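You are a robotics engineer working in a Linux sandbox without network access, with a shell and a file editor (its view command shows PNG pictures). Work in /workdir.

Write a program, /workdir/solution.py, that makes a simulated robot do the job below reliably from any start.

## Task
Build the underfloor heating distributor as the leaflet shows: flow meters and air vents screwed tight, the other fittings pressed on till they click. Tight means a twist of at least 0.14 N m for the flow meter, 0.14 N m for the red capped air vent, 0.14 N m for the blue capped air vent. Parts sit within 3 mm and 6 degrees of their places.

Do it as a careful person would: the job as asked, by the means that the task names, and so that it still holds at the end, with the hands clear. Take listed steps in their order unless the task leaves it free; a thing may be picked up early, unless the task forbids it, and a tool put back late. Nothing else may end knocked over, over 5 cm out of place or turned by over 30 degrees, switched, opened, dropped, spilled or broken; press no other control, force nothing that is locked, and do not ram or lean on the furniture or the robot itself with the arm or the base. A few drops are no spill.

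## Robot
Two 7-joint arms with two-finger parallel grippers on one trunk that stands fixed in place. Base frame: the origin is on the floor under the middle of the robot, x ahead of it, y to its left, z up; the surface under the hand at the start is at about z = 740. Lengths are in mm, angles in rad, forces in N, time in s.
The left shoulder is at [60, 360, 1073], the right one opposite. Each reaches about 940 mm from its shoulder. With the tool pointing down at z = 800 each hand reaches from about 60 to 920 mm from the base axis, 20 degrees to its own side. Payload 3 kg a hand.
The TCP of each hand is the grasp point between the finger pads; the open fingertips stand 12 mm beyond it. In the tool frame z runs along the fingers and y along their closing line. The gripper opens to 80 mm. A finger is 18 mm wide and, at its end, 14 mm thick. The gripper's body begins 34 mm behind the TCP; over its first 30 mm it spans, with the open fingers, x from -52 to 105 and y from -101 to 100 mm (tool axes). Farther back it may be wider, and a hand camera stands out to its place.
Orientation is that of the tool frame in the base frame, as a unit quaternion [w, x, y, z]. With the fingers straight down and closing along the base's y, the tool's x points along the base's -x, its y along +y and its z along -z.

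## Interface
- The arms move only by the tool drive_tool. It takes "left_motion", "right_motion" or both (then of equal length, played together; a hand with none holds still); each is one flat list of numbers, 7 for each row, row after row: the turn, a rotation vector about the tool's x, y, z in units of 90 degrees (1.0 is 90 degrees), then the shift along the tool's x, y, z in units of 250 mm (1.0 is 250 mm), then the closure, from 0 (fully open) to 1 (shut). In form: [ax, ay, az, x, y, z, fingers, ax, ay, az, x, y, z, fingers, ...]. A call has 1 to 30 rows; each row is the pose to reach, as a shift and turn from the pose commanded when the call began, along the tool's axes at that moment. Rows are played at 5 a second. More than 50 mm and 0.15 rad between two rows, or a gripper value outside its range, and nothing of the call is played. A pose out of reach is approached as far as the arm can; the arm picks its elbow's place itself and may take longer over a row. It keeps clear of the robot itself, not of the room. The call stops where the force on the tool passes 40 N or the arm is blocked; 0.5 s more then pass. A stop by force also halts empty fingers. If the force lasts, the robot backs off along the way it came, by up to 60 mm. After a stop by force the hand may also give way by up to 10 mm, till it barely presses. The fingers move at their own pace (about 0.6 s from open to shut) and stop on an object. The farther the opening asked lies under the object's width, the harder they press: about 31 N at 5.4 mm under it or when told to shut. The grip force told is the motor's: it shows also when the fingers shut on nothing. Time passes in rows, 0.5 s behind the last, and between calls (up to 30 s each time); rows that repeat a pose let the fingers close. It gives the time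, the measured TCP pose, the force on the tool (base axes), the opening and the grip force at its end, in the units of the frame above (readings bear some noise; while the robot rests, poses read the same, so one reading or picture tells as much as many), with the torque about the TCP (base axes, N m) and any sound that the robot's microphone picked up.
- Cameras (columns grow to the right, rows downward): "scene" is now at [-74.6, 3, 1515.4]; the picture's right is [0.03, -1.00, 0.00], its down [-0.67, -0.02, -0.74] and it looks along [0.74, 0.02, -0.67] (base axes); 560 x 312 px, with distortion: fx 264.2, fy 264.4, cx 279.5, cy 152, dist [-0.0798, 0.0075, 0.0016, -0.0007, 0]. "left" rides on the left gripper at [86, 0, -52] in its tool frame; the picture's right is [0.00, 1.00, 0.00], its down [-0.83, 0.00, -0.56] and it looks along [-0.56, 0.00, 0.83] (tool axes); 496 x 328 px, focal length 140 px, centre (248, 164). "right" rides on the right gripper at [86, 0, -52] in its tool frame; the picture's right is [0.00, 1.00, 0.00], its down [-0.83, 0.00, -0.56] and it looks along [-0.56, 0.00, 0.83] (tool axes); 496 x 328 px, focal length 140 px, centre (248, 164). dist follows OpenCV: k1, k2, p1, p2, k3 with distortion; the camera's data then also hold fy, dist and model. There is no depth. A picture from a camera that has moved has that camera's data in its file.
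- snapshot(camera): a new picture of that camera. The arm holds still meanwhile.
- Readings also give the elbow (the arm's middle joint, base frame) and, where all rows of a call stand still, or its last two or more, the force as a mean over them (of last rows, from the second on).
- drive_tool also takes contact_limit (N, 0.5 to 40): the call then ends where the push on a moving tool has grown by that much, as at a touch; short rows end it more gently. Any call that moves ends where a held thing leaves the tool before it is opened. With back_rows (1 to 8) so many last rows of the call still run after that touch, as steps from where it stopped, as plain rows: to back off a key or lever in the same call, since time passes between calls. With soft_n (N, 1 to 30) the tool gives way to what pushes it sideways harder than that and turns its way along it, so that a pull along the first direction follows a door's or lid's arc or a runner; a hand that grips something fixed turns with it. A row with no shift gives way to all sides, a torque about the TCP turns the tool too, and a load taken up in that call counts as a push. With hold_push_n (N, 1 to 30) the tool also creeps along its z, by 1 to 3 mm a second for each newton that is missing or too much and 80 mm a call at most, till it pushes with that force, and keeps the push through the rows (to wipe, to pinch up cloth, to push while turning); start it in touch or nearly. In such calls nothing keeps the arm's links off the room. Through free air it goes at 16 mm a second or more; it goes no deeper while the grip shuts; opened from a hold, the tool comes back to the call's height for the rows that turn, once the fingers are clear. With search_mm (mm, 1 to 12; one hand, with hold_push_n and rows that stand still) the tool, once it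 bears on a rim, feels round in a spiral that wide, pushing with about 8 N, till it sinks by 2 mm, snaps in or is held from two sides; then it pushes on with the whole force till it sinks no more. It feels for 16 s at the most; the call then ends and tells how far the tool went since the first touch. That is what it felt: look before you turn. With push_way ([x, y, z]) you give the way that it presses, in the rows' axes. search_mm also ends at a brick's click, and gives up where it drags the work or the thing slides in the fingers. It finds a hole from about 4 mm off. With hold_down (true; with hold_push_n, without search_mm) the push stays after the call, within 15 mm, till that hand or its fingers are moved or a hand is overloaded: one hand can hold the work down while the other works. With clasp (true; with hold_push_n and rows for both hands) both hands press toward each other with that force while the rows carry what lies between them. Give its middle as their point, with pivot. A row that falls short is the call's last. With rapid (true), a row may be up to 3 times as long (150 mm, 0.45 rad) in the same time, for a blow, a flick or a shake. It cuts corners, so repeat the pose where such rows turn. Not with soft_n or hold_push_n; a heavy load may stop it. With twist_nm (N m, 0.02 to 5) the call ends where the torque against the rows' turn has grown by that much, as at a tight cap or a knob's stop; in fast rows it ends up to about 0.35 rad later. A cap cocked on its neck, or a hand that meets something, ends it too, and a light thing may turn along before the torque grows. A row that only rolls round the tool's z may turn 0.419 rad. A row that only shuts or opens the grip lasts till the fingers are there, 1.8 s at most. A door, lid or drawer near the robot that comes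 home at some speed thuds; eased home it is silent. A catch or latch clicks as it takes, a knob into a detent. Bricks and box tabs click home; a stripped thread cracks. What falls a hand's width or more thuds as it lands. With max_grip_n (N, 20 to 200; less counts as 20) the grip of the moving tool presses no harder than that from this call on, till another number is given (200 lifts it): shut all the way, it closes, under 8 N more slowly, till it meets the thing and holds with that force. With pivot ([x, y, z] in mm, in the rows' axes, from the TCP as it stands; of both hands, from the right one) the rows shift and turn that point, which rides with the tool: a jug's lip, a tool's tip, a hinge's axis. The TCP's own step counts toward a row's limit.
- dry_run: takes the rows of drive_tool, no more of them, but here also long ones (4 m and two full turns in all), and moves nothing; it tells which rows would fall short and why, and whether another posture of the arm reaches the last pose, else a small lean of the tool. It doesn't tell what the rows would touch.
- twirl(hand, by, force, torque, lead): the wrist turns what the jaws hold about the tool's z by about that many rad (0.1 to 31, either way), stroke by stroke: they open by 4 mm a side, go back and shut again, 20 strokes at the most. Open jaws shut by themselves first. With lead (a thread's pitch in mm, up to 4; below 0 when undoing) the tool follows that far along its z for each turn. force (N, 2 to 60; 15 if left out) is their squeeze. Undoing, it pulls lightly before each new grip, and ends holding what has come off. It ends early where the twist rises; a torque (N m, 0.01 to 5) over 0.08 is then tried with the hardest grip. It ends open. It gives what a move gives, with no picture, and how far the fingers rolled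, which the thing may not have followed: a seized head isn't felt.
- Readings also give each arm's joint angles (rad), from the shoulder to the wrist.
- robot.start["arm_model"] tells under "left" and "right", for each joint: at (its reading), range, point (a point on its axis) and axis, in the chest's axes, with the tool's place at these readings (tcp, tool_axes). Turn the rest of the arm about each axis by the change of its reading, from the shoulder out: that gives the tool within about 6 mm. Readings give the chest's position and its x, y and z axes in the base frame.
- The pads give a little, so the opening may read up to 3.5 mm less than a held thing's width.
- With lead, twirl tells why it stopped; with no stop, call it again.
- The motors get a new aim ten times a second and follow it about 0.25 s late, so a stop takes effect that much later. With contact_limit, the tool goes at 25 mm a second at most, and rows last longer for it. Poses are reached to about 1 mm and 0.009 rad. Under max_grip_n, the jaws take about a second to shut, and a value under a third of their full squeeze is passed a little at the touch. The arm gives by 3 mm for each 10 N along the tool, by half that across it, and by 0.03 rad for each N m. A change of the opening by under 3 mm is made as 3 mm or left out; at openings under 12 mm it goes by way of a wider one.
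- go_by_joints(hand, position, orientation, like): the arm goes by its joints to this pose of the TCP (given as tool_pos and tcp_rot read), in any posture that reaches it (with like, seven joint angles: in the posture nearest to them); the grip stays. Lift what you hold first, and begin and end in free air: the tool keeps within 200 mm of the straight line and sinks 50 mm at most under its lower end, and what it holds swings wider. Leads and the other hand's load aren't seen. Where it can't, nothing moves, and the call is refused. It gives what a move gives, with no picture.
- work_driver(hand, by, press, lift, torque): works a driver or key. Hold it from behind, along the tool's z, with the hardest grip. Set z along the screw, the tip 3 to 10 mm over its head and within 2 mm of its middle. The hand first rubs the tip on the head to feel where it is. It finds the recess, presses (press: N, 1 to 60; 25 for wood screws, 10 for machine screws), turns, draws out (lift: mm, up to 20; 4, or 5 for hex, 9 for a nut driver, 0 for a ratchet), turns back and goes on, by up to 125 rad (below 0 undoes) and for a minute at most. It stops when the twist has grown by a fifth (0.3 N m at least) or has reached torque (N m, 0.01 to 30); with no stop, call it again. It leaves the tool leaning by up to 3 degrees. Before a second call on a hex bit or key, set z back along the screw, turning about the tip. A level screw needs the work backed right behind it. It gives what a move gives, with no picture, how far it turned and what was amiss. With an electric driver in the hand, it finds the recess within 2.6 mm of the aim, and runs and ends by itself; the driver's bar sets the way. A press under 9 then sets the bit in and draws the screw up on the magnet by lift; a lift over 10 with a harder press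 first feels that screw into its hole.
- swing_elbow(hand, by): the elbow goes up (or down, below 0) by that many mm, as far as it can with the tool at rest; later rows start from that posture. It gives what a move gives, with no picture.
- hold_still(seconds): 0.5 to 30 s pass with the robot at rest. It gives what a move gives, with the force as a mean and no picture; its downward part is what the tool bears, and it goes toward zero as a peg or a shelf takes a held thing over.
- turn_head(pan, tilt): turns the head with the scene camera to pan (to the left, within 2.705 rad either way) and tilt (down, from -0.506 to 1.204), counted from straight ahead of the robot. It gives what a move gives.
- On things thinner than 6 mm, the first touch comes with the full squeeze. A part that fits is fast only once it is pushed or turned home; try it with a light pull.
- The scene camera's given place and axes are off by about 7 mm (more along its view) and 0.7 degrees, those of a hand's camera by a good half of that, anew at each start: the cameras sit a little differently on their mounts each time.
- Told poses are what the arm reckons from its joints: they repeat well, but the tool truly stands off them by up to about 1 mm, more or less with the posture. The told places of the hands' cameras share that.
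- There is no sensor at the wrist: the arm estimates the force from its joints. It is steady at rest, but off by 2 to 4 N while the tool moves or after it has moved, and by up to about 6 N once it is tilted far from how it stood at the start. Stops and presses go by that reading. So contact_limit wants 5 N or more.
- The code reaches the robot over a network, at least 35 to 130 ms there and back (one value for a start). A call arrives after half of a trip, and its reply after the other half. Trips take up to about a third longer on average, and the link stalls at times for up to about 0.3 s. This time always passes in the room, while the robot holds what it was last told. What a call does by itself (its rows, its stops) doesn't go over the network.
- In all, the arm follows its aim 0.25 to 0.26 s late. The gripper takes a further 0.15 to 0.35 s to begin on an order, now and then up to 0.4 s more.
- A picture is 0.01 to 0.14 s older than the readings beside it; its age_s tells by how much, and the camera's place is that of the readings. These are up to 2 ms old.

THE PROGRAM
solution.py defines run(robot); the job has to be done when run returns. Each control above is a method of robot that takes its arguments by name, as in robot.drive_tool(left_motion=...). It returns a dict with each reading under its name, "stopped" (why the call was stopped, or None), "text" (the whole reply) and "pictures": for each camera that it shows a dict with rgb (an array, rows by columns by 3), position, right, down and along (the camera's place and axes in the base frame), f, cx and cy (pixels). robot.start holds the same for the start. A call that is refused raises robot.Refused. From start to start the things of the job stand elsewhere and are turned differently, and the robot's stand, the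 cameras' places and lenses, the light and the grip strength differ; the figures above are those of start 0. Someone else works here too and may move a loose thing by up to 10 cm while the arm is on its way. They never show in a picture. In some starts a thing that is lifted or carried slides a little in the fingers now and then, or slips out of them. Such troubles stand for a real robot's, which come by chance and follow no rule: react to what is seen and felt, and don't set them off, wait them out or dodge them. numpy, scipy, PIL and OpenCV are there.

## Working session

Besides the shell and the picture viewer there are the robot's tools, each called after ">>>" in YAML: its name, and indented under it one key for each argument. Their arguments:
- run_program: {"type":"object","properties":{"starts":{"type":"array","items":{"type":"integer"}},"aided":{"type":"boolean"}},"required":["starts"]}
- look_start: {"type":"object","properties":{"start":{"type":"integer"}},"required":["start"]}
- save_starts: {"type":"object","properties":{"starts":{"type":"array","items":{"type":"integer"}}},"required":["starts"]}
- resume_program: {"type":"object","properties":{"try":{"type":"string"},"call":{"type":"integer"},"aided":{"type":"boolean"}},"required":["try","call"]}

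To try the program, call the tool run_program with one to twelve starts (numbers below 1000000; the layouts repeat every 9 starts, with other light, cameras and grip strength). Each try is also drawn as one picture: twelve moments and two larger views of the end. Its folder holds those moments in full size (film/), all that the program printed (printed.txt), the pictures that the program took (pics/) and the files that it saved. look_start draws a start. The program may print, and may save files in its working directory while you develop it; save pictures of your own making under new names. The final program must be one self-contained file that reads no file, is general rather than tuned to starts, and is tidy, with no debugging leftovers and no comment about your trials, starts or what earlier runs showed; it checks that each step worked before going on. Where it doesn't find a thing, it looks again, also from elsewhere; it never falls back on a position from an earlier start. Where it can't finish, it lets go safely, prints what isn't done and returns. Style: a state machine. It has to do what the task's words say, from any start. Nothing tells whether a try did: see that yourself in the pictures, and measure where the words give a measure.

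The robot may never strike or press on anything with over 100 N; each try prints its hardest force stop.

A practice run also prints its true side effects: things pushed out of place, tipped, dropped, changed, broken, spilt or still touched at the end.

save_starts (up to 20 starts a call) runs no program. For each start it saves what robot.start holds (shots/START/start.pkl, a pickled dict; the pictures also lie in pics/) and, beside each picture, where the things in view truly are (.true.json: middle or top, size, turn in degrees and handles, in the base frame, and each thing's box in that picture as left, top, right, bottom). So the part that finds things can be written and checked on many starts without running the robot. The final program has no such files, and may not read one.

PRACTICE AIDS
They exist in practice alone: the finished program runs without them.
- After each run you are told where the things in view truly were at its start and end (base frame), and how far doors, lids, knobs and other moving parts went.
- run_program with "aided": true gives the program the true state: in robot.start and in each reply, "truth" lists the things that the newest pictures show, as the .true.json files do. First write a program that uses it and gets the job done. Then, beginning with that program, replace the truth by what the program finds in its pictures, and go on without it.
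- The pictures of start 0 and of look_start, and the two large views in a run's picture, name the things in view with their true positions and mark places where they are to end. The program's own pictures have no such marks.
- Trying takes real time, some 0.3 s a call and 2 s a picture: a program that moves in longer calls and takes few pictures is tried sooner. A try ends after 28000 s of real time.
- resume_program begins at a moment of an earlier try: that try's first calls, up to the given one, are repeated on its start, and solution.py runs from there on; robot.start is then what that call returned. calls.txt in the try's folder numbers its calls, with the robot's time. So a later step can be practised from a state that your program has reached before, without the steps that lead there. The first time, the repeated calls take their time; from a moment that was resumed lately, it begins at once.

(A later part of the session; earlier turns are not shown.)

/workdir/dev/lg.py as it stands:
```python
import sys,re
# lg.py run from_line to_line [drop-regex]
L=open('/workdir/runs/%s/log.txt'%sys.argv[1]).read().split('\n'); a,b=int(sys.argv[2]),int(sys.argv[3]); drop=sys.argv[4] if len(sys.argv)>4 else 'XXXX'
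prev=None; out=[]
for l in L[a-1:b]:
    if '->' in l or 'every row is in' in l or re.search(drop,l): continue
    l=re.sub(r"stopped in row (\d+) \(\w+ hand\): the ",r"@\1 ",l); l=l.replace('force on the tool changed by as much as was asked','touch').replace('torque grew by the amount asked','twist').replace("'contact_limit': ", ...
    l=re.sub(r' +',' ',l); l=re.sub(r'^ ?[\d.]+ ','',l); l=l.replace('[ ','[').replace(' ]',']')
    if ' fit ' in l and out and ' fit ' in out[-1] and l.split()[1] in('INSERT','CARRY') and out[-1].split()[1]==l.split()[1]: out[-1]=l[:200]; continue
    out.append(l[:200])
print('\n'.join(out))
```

```bash
cd /workdir/dev; python3 lg.py 026_start3 366 432; echo ....; python3 lg.py 026_start3 868 954; echo ...; python3 lg.py 026_start3 1635 1700
```

```text
c204 PLAN MOVE left flow meter [582.2 254.8 739.7] tilt 0.0 yaw 104.7 pick [581.1 255.1 781.][-15.3 20. -0.] place [804.4 75. 881.][-14.9 20. -0.] slot score 6.3
c205 AIM drive l 7 [815.7 119.6 885.1] [-14.9 19.6 0.] o 60.2 F [-0.7, 1.8, 0.4] Tz -0.14 
c206 AIM look 68 flow meter [582.0, 255.0] z740.0 tilt 0 yaw -135.0
c207 AIM drive l 5 [804.7 73.8 881.3] [-14.9 20.2 0.2] o 60.2 F [0.6, 2.2, 0.3] Tz -0.16 
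c208 AIM look 69 flow meter [582.0, 255.0] z740.0 tilt 0 yaw -135.0
c208 AIM fit red bar [805.8 74.1 807.5] tilt 0.0 yaw 0.1 moved [0.3 -0.6 -0.2] n 251 share 0.91 2
c209 PICK drive l 12 [582.7 255.3 824.6] [-15.1 20.4 -0.4] o 29.1 F [0.0, 1.6, -0.5] Tz -0.21 
c210 PICK look 70 flow meter [582.0, 255.0] z740.0 tilt 0 yaw -135.0
c210 PICK fit flow meter [581.8 255.4 739.7] tilt 0.0 yaw 104.7 moved [-0.4 0.5 0.] n 123 share 0.77 1
c211 PICK drive l 6 {cl8.0} [580.2 256.8 781.4] [-15.7 19.7 -0.1] o 29.1 F [1.2, 0.7, -0.1] Tz -0.23 
c212 PICK look 71 flow meter [582.0, 255.0] z740.0 tilt 0 yaw -135.0
c212 PICK fit flow meter [582.3 255.2 739.7] tilt 0.0 yaw 104.7 moved [0.5 -0.1 0.] n 128 share 0.74 1
c212 PICK fit flow meter [581.9 255.4 739.8] tilt 0.0 yaw 104.7 moved [0. 0. 0.1] n 251 share 0.75 2
c213 PICK drive l 2 {g200} [580.2 256.9 781.4] [-15.7 19.7 -0.1] o 14.4 F [1.1, 0.9, 0.0] Tz -0.23 
c213 PICK hold [12.1 -0. 39.8] planned [13. -0. 39.2]
c214 CARRY drive l 15 [803.6 74.6 906.9] [-14.8 19.7 0.1] o 14.4 F [-0.6, 2.7, -1.0] Tz -0.15 
c215 INSERT drive l 14 {cl8.0} [804. 74.7 887.] [-14.7 19.7 -0.] o 14.4 F [0.6, 1.6, 1.3] Tz -0.03 ['@11 touch']
c215 INSERT rise 5.9 off [0.1 0.1] tries 16
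c216 SCREW drive l 9 [805.2 76.6 886.7] [-74.7 19.9 -0.] o 14.4 F [-2.8, -0.1, 3.2] Tz 0.09 
c217 SCREW drive l 19 [805.1 71.8 886.] [45.2 19.8 -0.] o 23.4 F [-0.7, 2.4, -1.4] Tz -0.17 
c218 SCREW drive l 3 {g200} [804.8 73.1 886.2] [45. 19.9 0.1] o 14.4 F [0.5, 1.9, -1.6] Tz -0.24 
c219 SCREW drive l 18 [805.2 75.4 885.7] [-74.8 19.9 -0.] o 14.4 F [-1.9, -1.0, 0.5] Tz 0.05 
c220 SCREW drive l 19 [804. 73.3 885.7] [45.4 19.7 -0.1] o 23.4 F [-0.2, 2.1, 0.8] Tz -0.07 
c221 SCREW drive l 3 {g200} [805. 72.9 885.8] [45.3 19.8 -0.] o 14.4 F [-2.3, 4.1, 1.7] Tz -0.12 
c222 SCREW drive l 18 [805.6 76.1 885.1] [-74.8 20. -0.] o 14.4 F [-3.2, 4.9, -0.7] Tz -0.05 
c223 SCREW drive l 19 [804.6 71.8 884.6] [45.2 19.7 0.3] o 23.4 F [0.7, 2.4, -0.6] Tz -0.18 
c224 SCREW drive l 3 {g200} [804.6 73. 885.3] [45.5 19.9 -0.1] o 14.4 F [0.0, 1.8, -0.5] Tz -0.16 
c225 SCREW drive l 18 [805.1 75.9 884.6] [-74.5 20. -0.1] o 14.4 F [-1.5, 1.1, -0.8] Tz -0.05 
c226 SCREW drive l 19 [805.2 72.7 884.5] [45.3 19.6 0.3] o 23.4 F [-1.2, 1.6, -0.2] Tz -0.18 
c227 SCREW drive l 3 {g200} [804.3 72.6 883.7] [45.1 19.9 0.1] o 14.4 F [-3.2, -0.1, -1.1] Tz -0.05 
c228 SCREW drive l 18 [805.9 77.3 883.2] [-75.1 20. 0.] o 14.4 F [-2.2, 2.0, -0.3] Tz -0.02 
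c229 SCREW drive l 19 [804.1 71.2 884.2] [45.5 19.8 0.1] o 24.3 F [0.0, 1.9, 0.3] Tz -0.11 
c230 SCREW drive l 3 {g200} [805. 73.1 883.3] [45.4 19.8 0.1] o 14.4 F [0.9, 1.1, 0.8] Tz -0.05 
c231 SCREW drive l 18 [805.3 75.7 882.6] [-74.9 19.9 0.2] o 14.4 F [-1.1, -1.9, -0.6] Tz -0.15 
c232 SCREW drive l 19 [804. 73.1 882.7] [45.7 19.7 -0.2] o 23.4 F [-0.7, 2.4, 0.6] Tz -0.26 
c233 SCREW drive l 3 {g200} [805.2 72.2 882.2] [45. 19.8 -0.1] o 14.4 F [-1.5, 3.4, 0.5] Tz -0.11 
c234 SCREW drive l 18 [804.9 76.4 881.6] [-75.2 19.9 0.1] o 14.1 F [-1.4, 5.8, -0.3] Tz 0.07 
c235 SCREW drive l 19 [803.8 71.7 881.7] [45.6 19.9 0.1] o 24.3 F [-1.3, 2.0, 0.2] Tz -0.24 
c236 SCREW drive l 3 {g200} [805. 73.5 881.4] [45.3 19.9 0.2] o 14.4 F [-0.8, 2.7, 0.0] Tz -0.17 
c237 SCREW drive l 18 [805.8 74.8 880.9] [-74.8 20. -0.] o 14.4 F [-0.9, 0.1, -0.1] Tz -0.09 
c238 SCREW drive l 19 [804.3 72.9 881.3] [45.5 19.8 -0.2] o 24.3 F [0.8, 0.9, 0.3] Tz -0.03 
c239 SCREW drive l 3 {g200} [805.5 73.1 880.1] [45.3 19.8 -0.] o 14.1 F [-0.8, 3.4, 0.1] Tz -0.18 
c240 SCREW drive l 18 [805.2 75.5 879.7] [-74.9 19.8 -0.1] o 14.1 F [-3.6, 3.8, 0.9] Tz 0.03 
c241 SCREW drive l 19 [804.3 71.9 880.5] [45.6 19.8 0.2] o 24.3 F [-0.9, 1.4, 0.7] Tz -0.13 
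c242 SCREW drive l 3 {g200} [804.5 72.6 878.4] [45. 19.4 -0.1] o 14.1 F [-1.7, 1.1, 1.5] Tz -0.13 
c243 SCREW drive l 18 {tw0.22} [804.2 74.9 878.] [-23.5 19.5 -0.] o 13.8 F [0.4, 0.2, 1.3] Tz -0.19 ['@11 twist']
c244 SCREW drive l 11 [804.6 73. 878.2] [45.7 19.8 0.] o 24.0 F [-0.6, 1.7, 0.1] Tz -0.12 
c245 SCREW drive l 3 {g200} [804.4 72.9 877.7] [45. 19.7 -0.1] o 14.4 F [-0.3, 1.0, 0.6] Tz -0.16 
c246 SCREW drive l 18 {tw0.22} [803.9 73.1 877.8] [29.7 19.8 0.1] o 13.8 F [-0.8, 0.2, 0.4] Tz -0.11 ['@3 twist']
c247 SCREW drive l 4 [804.2 71.8 877.7] [45.7 19.8 -0.1] o 24.0 F [1.1, 2.7, -0.5] Tz -0.14 
c248 SCREW drive l 3 {g200} [804.5 72.8 877.5] [45. 19.7 -0.1] o 14.4 F [0.7, 2.1, 0.0] Tz -0.05 
c249 SCREW drive l 18 {tw0.22} [804.7 76.3 877.8] [-60.4 19.8 0.1] o 13.8 F [-0.5, -0.1, -0.3] Tz -0.13 ['@17 twist']
c249 SCREW rise -3.3
c250 RELEASE drive l 2 [804.6 76.2 877.8] [-59.9 19.7 0.1] o 24.0 F [-0.5, -0.5, -0.6] Tz -0.06 
c251 RELEASE drive l 5 [805.6 76.3 930.] [-59.9 19.7 0.1] o 24.0 F [0.4, 0.2, -1.3] Tz 0.0 
c252 CHECK look 72 flow meter [806.0, 74.0] z840.0 tilt 0 yaw -134.0
c252 CHECK fit flow meter [805.8 74.1 839.8] tilt 0.0 yaw 0.1 moved [0. 0. 0.2] n 123 share 0.71 1
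c253 PLAN MOVE left flow meter [858.8 425. 739.7] tilt 0.0 yaw -168.0 pick [857.7 425.4 786.][-18. 20. -0.] place [804.5 27. 886.][-14.9 20. -0.] slot score 3.1
....
c496 PLAN MOVE right blue vent [687.3 -183.6 739.7] tilt 0.0 yaw 143.1 pick [687.3 -183.6 774.2][23.1 -0. 0.] place [709.7 -54.8 846.2][30.1 -0. 0.] slot score 8.4
c497 AIM drive r 8 [687.4 -15.2 886.2] [29.9 0.1 -0.5] o 59.8 F [-1.3, -2.5, 0.7] Tz 0.01 
c498 AIM look 110 blue capped ai [688.0, -183.0] z740.0 tilt 0 yaw -61.0
c499 AIM drive r 6 [709.8 -55.6 854.5] [29.9 -0.2 0.2] o 59.8 F [-0.1, -2.4, -2.1] Tz 0.01 
c500 AIM look 111 blue capped ai [688.0, -183.0] z740.0 tilt 0 yaw -61.0
c500 AIM fit blue bar [710. 74.2 778.3] tilt 0.0 yaw 0.1 moved [0.4 -1. -1.4] n 115 share 0.66 2
c501 PICK drive r 8 [687.5 -183.2 823.9] [23.3 0. 0.2] o 42.9 F [-0.7, -2.7, -1.9] Tz 0.03 
c502 PICK look 112 blue capped ai [688.0, -183.0] z740.0 tilt 0 yaw -61.0
c502 PICK fit blue vent [687.4 -183.5 739.7] tilt 0.0 yaw 143.1 moved [0.1 0. 0.] n 81 share 0.93 1
c503 PICK drive r 7 {cl8.0} [687.7 -184. 774.] [23. -0.2 -0.2] o 42.9 F [-0.1, -2.7, -0.4] Tz 0.01 
c504 PICK look 113 blue capped ai [688.0, -183.0] z740.0 tilt 0 yaw -61.0
c504 PICK fit blue vent [687.3 -183.7 739.7] tilt 0.0 yaw 143.1 moved [-0.1 -0.1 0.] n 86 share 0.95 1
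c504 PICK fit blue vent [687.3 -183.7 739.8] tilt 0.0 yaw 143.1 moved [-0.1 -0.1 0.1] n 167 share 0.94 2
c505 PICK drive r 2 {g200} [687.7 -184.1 774.1] [23. -0.2 -0.2] o 28.2 F [-0.4, -2.8, -0.2] Tz 0.0 
c505 PICK hold [0.1 0. 34.3] planned [-0. -0. 34.5]
c506 CARRY drive r 9 [709.4 -55.6 872.2] [30.1 -0. -0.1] o 28.2 F [-0.9, -1.5, -2.2] Tz 0.1 
c507 INSERT drive r 14 {cl8.0} [710.7 -55.8 853.4] [30.1 -0.1 -0.2] o 28.2 F [-2.7, -1.9, -0.8] Tz 0.02 ['@8 touch']
c508 INSERT drive r 2 [710.6 -55.6 856.7] [30.1 -0. -0.1] o 27.8 F [-1.6, -0.7, -1.6] Tz -0.11 
c509 INSERT look 114 blue capped ai [711.0, -55.0] z823.0 tilt 1 yaw -54.0
c509 INSERT fit blue vent [710.1 -56. 823.4] tilt 1.2 yaw 150.1 moved [-0.2 -0.1 0.2] n 66 share 0.61 1
c509 INSERT rise 13.1 off [-0.7 -0.4] tries 15
c510 INSERT drive r 13 {cl8.0} [711.7 -55.6 852.9] [29.7 -1.2 0.3] o 28.2 F [-2.0, -1.6, -1.1] Tz 0.01 ['@8 touch']
c510 INSERT rise 9.3 off [0.4 -0.4] tries 14
c511 INSERT drive r 1 [711.6 -55.5 857.1] [29.7 -1.2 0.3] o 27.8 F [-1.0, -1.0, -2.7] Tz -0.1 
c512 INSERT drive r 13 {cl8.0} [711. -54.6 852.6] [30.1 -1.4 -0.1] o 27.8 F [-0.7, -2.5, -2.1] Tz 0.19 ['@8 touch']
c512 INSERT rise 9.0 off [-0.3 0.6] tries 13
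c513 INSERT drive r 1 [710.9 -53.6 856.5] [30.1 -1.4 -0.1] o 27.8 F [-2.1, -2.3, -2.7] Tz 0.02 
c514 INSERT drive r 13 {cl8.0} [709.1 -55.8 850.5] [30.1 -0.5 0.] o 28.2 F [-0.5, -1.6, 1.2] Tz 0.06 ['@9 touch']
c514 INSERT rise 6.9 off [-2.2 -0.6] tries 12
c515 SCREW drive r 9 [709. -55.3 850.2] [-30. -0.7 -0.3] o 28.2 F [-2.0, 0.3, 2.8] Tz 0.01 
c516 SCREW drive r 19 [708.5 -56. 848.7] [90.5 -0.7 0.1] o 38.1 F [-0.3, -1.7, -2.5] Tz -0.04 
c517 SCREW drive r 3 {g200} [709.3 -56.4 851.] [89.8 -0.3 0.2] o 27.8 F [0.7, -4.2, 0.2] Tz -0.05 
c518 SCREW drive r 18 [708.4 -55.4 850.6] [-30.1 -0.2 0.4] o 27.8 F [1.9, -0.2, 0.3] Tz -0.07 
c519 SCREW drive r 19 [706.4 -56.1 849.1] [90.4 -0.5 0.] o 37.8 F [1.5, -3.6, -1.0] Tz 0.07 
c520 SCREW drive r 3 {g200} [709. -55.8 850.7] [90.3 -0.5 0.] o 28.2 F [3.4, -2.2, -1.5] Tz -0.03 
c521 SCREW drive r 18 [709.2 -56. 850.2] [-30.1 -0.5 0.2] o 28.2 F [0.6, 0.3, 0.8] Tz 0.08 
c522 SCREW drive r 19 [707.8 -56.1 850.6] [90.5 -0.8 0.] o 38.1 F [-1.1, -1.1, -1.0] Tz -0.11 
c523 SCREW drive r 3 {g200} [708.8 -55.5 850.9] [89.8 -0.2 0.1] o 27.8 F [1.8, -1.9, -0.2] Tz -0.07 
c524 SCREW drive r 18 [709.6 -56.1 850.6] [-30.1 -0.2 0.3] o 27.8 F [4.4, -0.3, -2.2] Tz 0.0 
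c525 SCREW drive r 19 [706.1 -56.2 849.7] [90.2 -1. 0.2] o 37.8 F [1.1, -1.7, -0.5] Tz 0.03 
c526 SCREW drive r 3 {g200} [709.1 -55.3 850.5] [90.1 -0.4 0.4] o 27.8 F [0.0, -1.5, 0.0] Tz 0.03 
c527 SCREW drive r 18 [709.4 -56.4 850.1] [-30.1 0.1 1.1] o 27.8 F [5.4, 3.1, -2.6] Tz 0.13 
c528 SCREW drive r 19 [707.1 -56. 849.6] [90.5 -0.9 0.4] o 37.8 F [0.1, -2.6, -1.7] Tz -0.1 
c529 SCREW drive r 3 {g200} [708.8 -55.5 850.4] [89.8 -0.2 -0.1] o 27.8 F [1.8, -2.6, -0.6] Tz 0.0 
c530 SCREW drive r 18 [709.6 -55.9 849.9] [-30.2 -0.5 0.1] o 27.8 F [4.6, 0.7, -2.6] Tz -0.12 
c531 SCREW drive r 19 [706.5 -56.5 849.8] [90.4 -1. -0.2] o 37.8 F [-0.2, -2.4, -1.4] Tz 0.01 
c532 SCREW drive r 3 {g200} [709.2 -55.7 849.8] [90.2 -0.6 0.3] o 27.8 F [0.7, -1.4, -1.9] Tz 0.15 
c533 SCREW drive r 18 [709.3 -56.2 849.3] [-30.4 -0.5 0.9] o 27.8 F [5.5, 2.1, -1.8] Tz -0.04 
c534 SCREW drive r 19 [706.4 -56.2 849.1] [90.6 -0.9 0.1] o 37.8 F [-1.0, -1.4, -0.5] Tz 0.11 
c535 SCREW drive r 3 {g200} [708.9 -55.3 848.6] [90.1 -0.4 0.2] o 27.8 F [1.5, -0.4, -0.9] Tz 0.07 
c536 SCREW drive r 18 [709.8 -56.5 848.5] [-30.2 -0.5 0.7] o 27.8 F [1.5, 0.1, -0.8] Tz -0.08 
c537 SCREW drive r 19 [706.5 -55.6 848.2] [90.3 -0.7 -0.1] o 37.8 F [0.1, -1.7, -2.2] Tz -0.01 
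c538 SCREW drive r 3 {g200} [709. -55.3 848.3] [90.1 -0.6 0.] o 27.8 F [2.2, -2.3, -3.1] Tz -0.19 
c539 SCREW drive r 18 [709.6 -56. 847.7] [-30.3 -0.7 0.3] o 27.8 F [2.1, 5.1, 0.0] Tz -0.05 
c540 SCREW drive r 19 [707.2 -56.8 847.4] [90.5 -0.7 0.1] o 37.8 F [-2.5, -3.0, -1.0] Tz -0.01 
c541 SCREW drive r 3 {g200} [708.9 -56.4 847.8] [90.3 -0.2 0.2] o 27.8 F [-0.1, -3.2, -0.3] Tz -0.01 
c542 SCREW drive r 18 {tw0.22} [708.4 -56.4 847.9] [29. -0.2 0.3] o 27.8 F [0.0, -4.5, -2.2] Tz -0.34 ['@11 twist']
c543 SCREW drive r 10 [708.2 -54.7 847.9] [90.5 -0.5 0.3] o 37.8 F [-1.8, -2.7, -2.5] Tz 0.02 
c544 SCREW drive r 3 {g200} [708.9 -55.5 848.4] [89.7 -0.4 -0.2] o 27.8 F [0.3, -2.4, -3.4] Tz 0.06 
c545 SCREW drive r 18 {tw0.22} [709.1 -55.9 848.3] [81.4 -0.3 -0.2] o 27.8 F [0.5, 0.1, -1.4] Tz -0.2 ['@3 twist']
c546 SCREW drive r 3 [708.1 -55.5 848.] [90.4 -0.4 -0.2] o 37.8 F [-0.8, -0.7, -2.1] Tz 0.07 
c547 SCREW drive r 3 {g200} [708.9 -56. 848.8] [90.5 -0.4 0.2] o 27.8 F [-0.2, -1.1, -1.4] Tz -0.08 
c548 SCREW drive r 18 {tw0.22} [709.3 -56.4 848.6] [88.9 -0.4 0.4] o 27.8 F [0.0, -3.5, -1.8] Tz -0.1 ['@2 twist']
c548 SCREW rise 5.0
c549 RELEASE drive r 2 [709.1 -56.1 848.6] [88.9 -0.4 0.4] o 37.8 F [-1.6, -2.2, -2.0] Tz -0.01 
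c550 RELEASE drive r 4 [709.2 -56.1 888.7] [88.9 -0.4 0.4] o 37.8 F [-0.3, -1.5, 0.5] Tz -0.02 
c551 CHECK look 115 blue capped ai [709.0, -56.0] z812.0 tilt 0 yaw -49.0
c551 CHECK fit blue vent [710.1 -55.8 811.2] tilt 0.0 yaw 0.1 moved [0. 0. 0.9] n 81 share 0.72 1
c552 PLAN MOVE right red vent [582.6 164.7 739.7] tilt 0.0 yaw 15.2 pick [582.1 164.5 774.2][15.2 10. -0.] place [805.1 -55.5 874.2][15.1 10. -0.] slot score 5.2
...
c806 PLAN MOVE left blue wheel [802.1 415.3 739.7] tilt 0.0 yaw -59.7 pick [802.1 415.3 758.2][-44.7 -0. 0.] place [709.4 247.7 830.2][-44.9 -0. 0.] slot score 8.0
c807 AIM drive l 8 [677. 215.9 864.] [-45. 0. -0.1] o 60.2 F [0.8, 0.4, -0.5] Tz -0.03 
c808 AIM look 184
c809 AIM drive l 5 [709.5 248.3 862.4] [-45. -0.2 -0.2] o 60.2 F [-1.7, 0.1, -0.2] Tz -0.1 
c810 AIM look 185
c810 AIM fit blue bar [711.8 72.7 777.3] tilt 0.0 yaw 0.1 moved [2.2 -2.5 -2.4] n 171 share 0.53 2
c811 PICK drive l 10 [801.9 414.9 823.8] [-44.6 0.1 0.1] o 54.1 F [0.4, 0.6, -0.7] Tz -0.08 
c812 PICK look 186
c812 PICK fit blue wheel [801.5 415.8 739.7] tilt 0.0 yaw -59.7 moved [-0.7 0.5 0.] n 90 share 0.94 1
c813 PICK drive l 8 {cl8.0} [801.9 415.2 758.3] [-44.6 0.1 0.1] o 54.1 F [-0.1, 1.1, 2.4] Tz 0.13 
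c814 PICK look 187
c814 PICK fit blue wheel [802. 415.1 739.7] tilt 0.0 yaw -59.7 moved [0.5 -0.7 0.] n 92 share 0.66 1
c814 PICK fit blue wheel [801. 416.3 740.5] tilt 0.0 yaw -59.7 moved [-0.4 0.5 0.8] n 180 share 0.80 2
c815 PICK drive l 2 {g200} [802. 415.3 758.4] [-44.6 0.1 0.1] o 38.4 F [-0.2, 1.2, 2.2] Tz 0.17 
c815 PICK hold [1.4 0. 17.9] planned [0. 0. 18.5]
c816 CARRY drive l 12 [712. 245.2 869.4] [-45. 0. -0.1] o 38.4 F [0.0, 1.4, -1.1] Tz -0.04 
c817 INSERT drive l 15 {cl8.0} [713.4 243.6 840.6] [-45. 0. -0.1] o 38.4 F [0.1, 1.1, 0.7] Tz -0.05 ['@8 touch']
c818 INSERT drive l 2 [713.5 243.7 843.2] [-45. 0. -0.1] o 38.4 F [1.3, 0.3, -1.4] Tz -0.01 
c819 INSERT look 188
c819 INSERT fit blue wheel [710.8 246.4 826.8] tilt 0.6 yaw -60.0 moved [-0.1 0.1 -0.] n 84 share 0.63 1
c819 INSERT rise 17.5 off [-0.7 1.1] tries 15
c820 INSERT drive l 14 {cl8.0} [714.1 242.9 840.5] [-45. 0.7 0.1] o 38.4 F [-1.2, 2.0, 1.9] Tz -0.08 ['@5 touch']
c821 INSERT drive l 2 [713.9 243.1 843.5] [-45. 0.7 0.1] o 38.4 F [-1.5, 1.7, -0.8] Tz -0.05 
c822 INSERT look 189
c822 INSERT fit blue wheel [712.2 244.8 826.2] tilt 1.4 yaw -60.0 moved [-0.5 0.5 0.2] n 79 share 0.76 1
c822 INSERT rise 16.9 off [0.3 -0.1] tries 13
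c823 INSERT drive l 14 {cl8.0} [713.8 242.6 840.2] [-44.6 -0.8 -0.2] o 38.4 F [0.0, 2.1, -0.3] Tz -0.02 ['@5 touch']
c824 INSERT drive l 2 [713.8 242.4 843.3] [-44.5 -0.7 -0.2] o 38.4 F [0.4, 2.2, -0.6] Tz -0.07 
c825 INSERT look 190
c825 INSERT fit blue wheel [711.6 244.5 826.2] tilt 0.2 yaw -59.5 moved [-0.1 0.1 -0.] n 78 share 0.74 1
c825 INSERT rise 16.9 off [-0. -0.6] tries 12
c826 INSERT drive l 14 {cl8.0} [712.6 241.9 840.3] [-45.2 -1. 0.1] o 38.4 F [-0.6, 2.1, 2.0] Tz -0.15 ['@5 touch']
c827 INSERT drive l 2 [712.7 242.3 843.2] [-45. -1.1 0.] o 38.4 F [-0.6, 2.5, -0.3] Tz -0.02 
c828 INSERT look 191
c828 INSERT fit blue wheel [710.4 244.6 826.4] tilt 1.6 yaw -60.0 moved [-1.2 1.2 0.9] n 84 share 0.55 1
```

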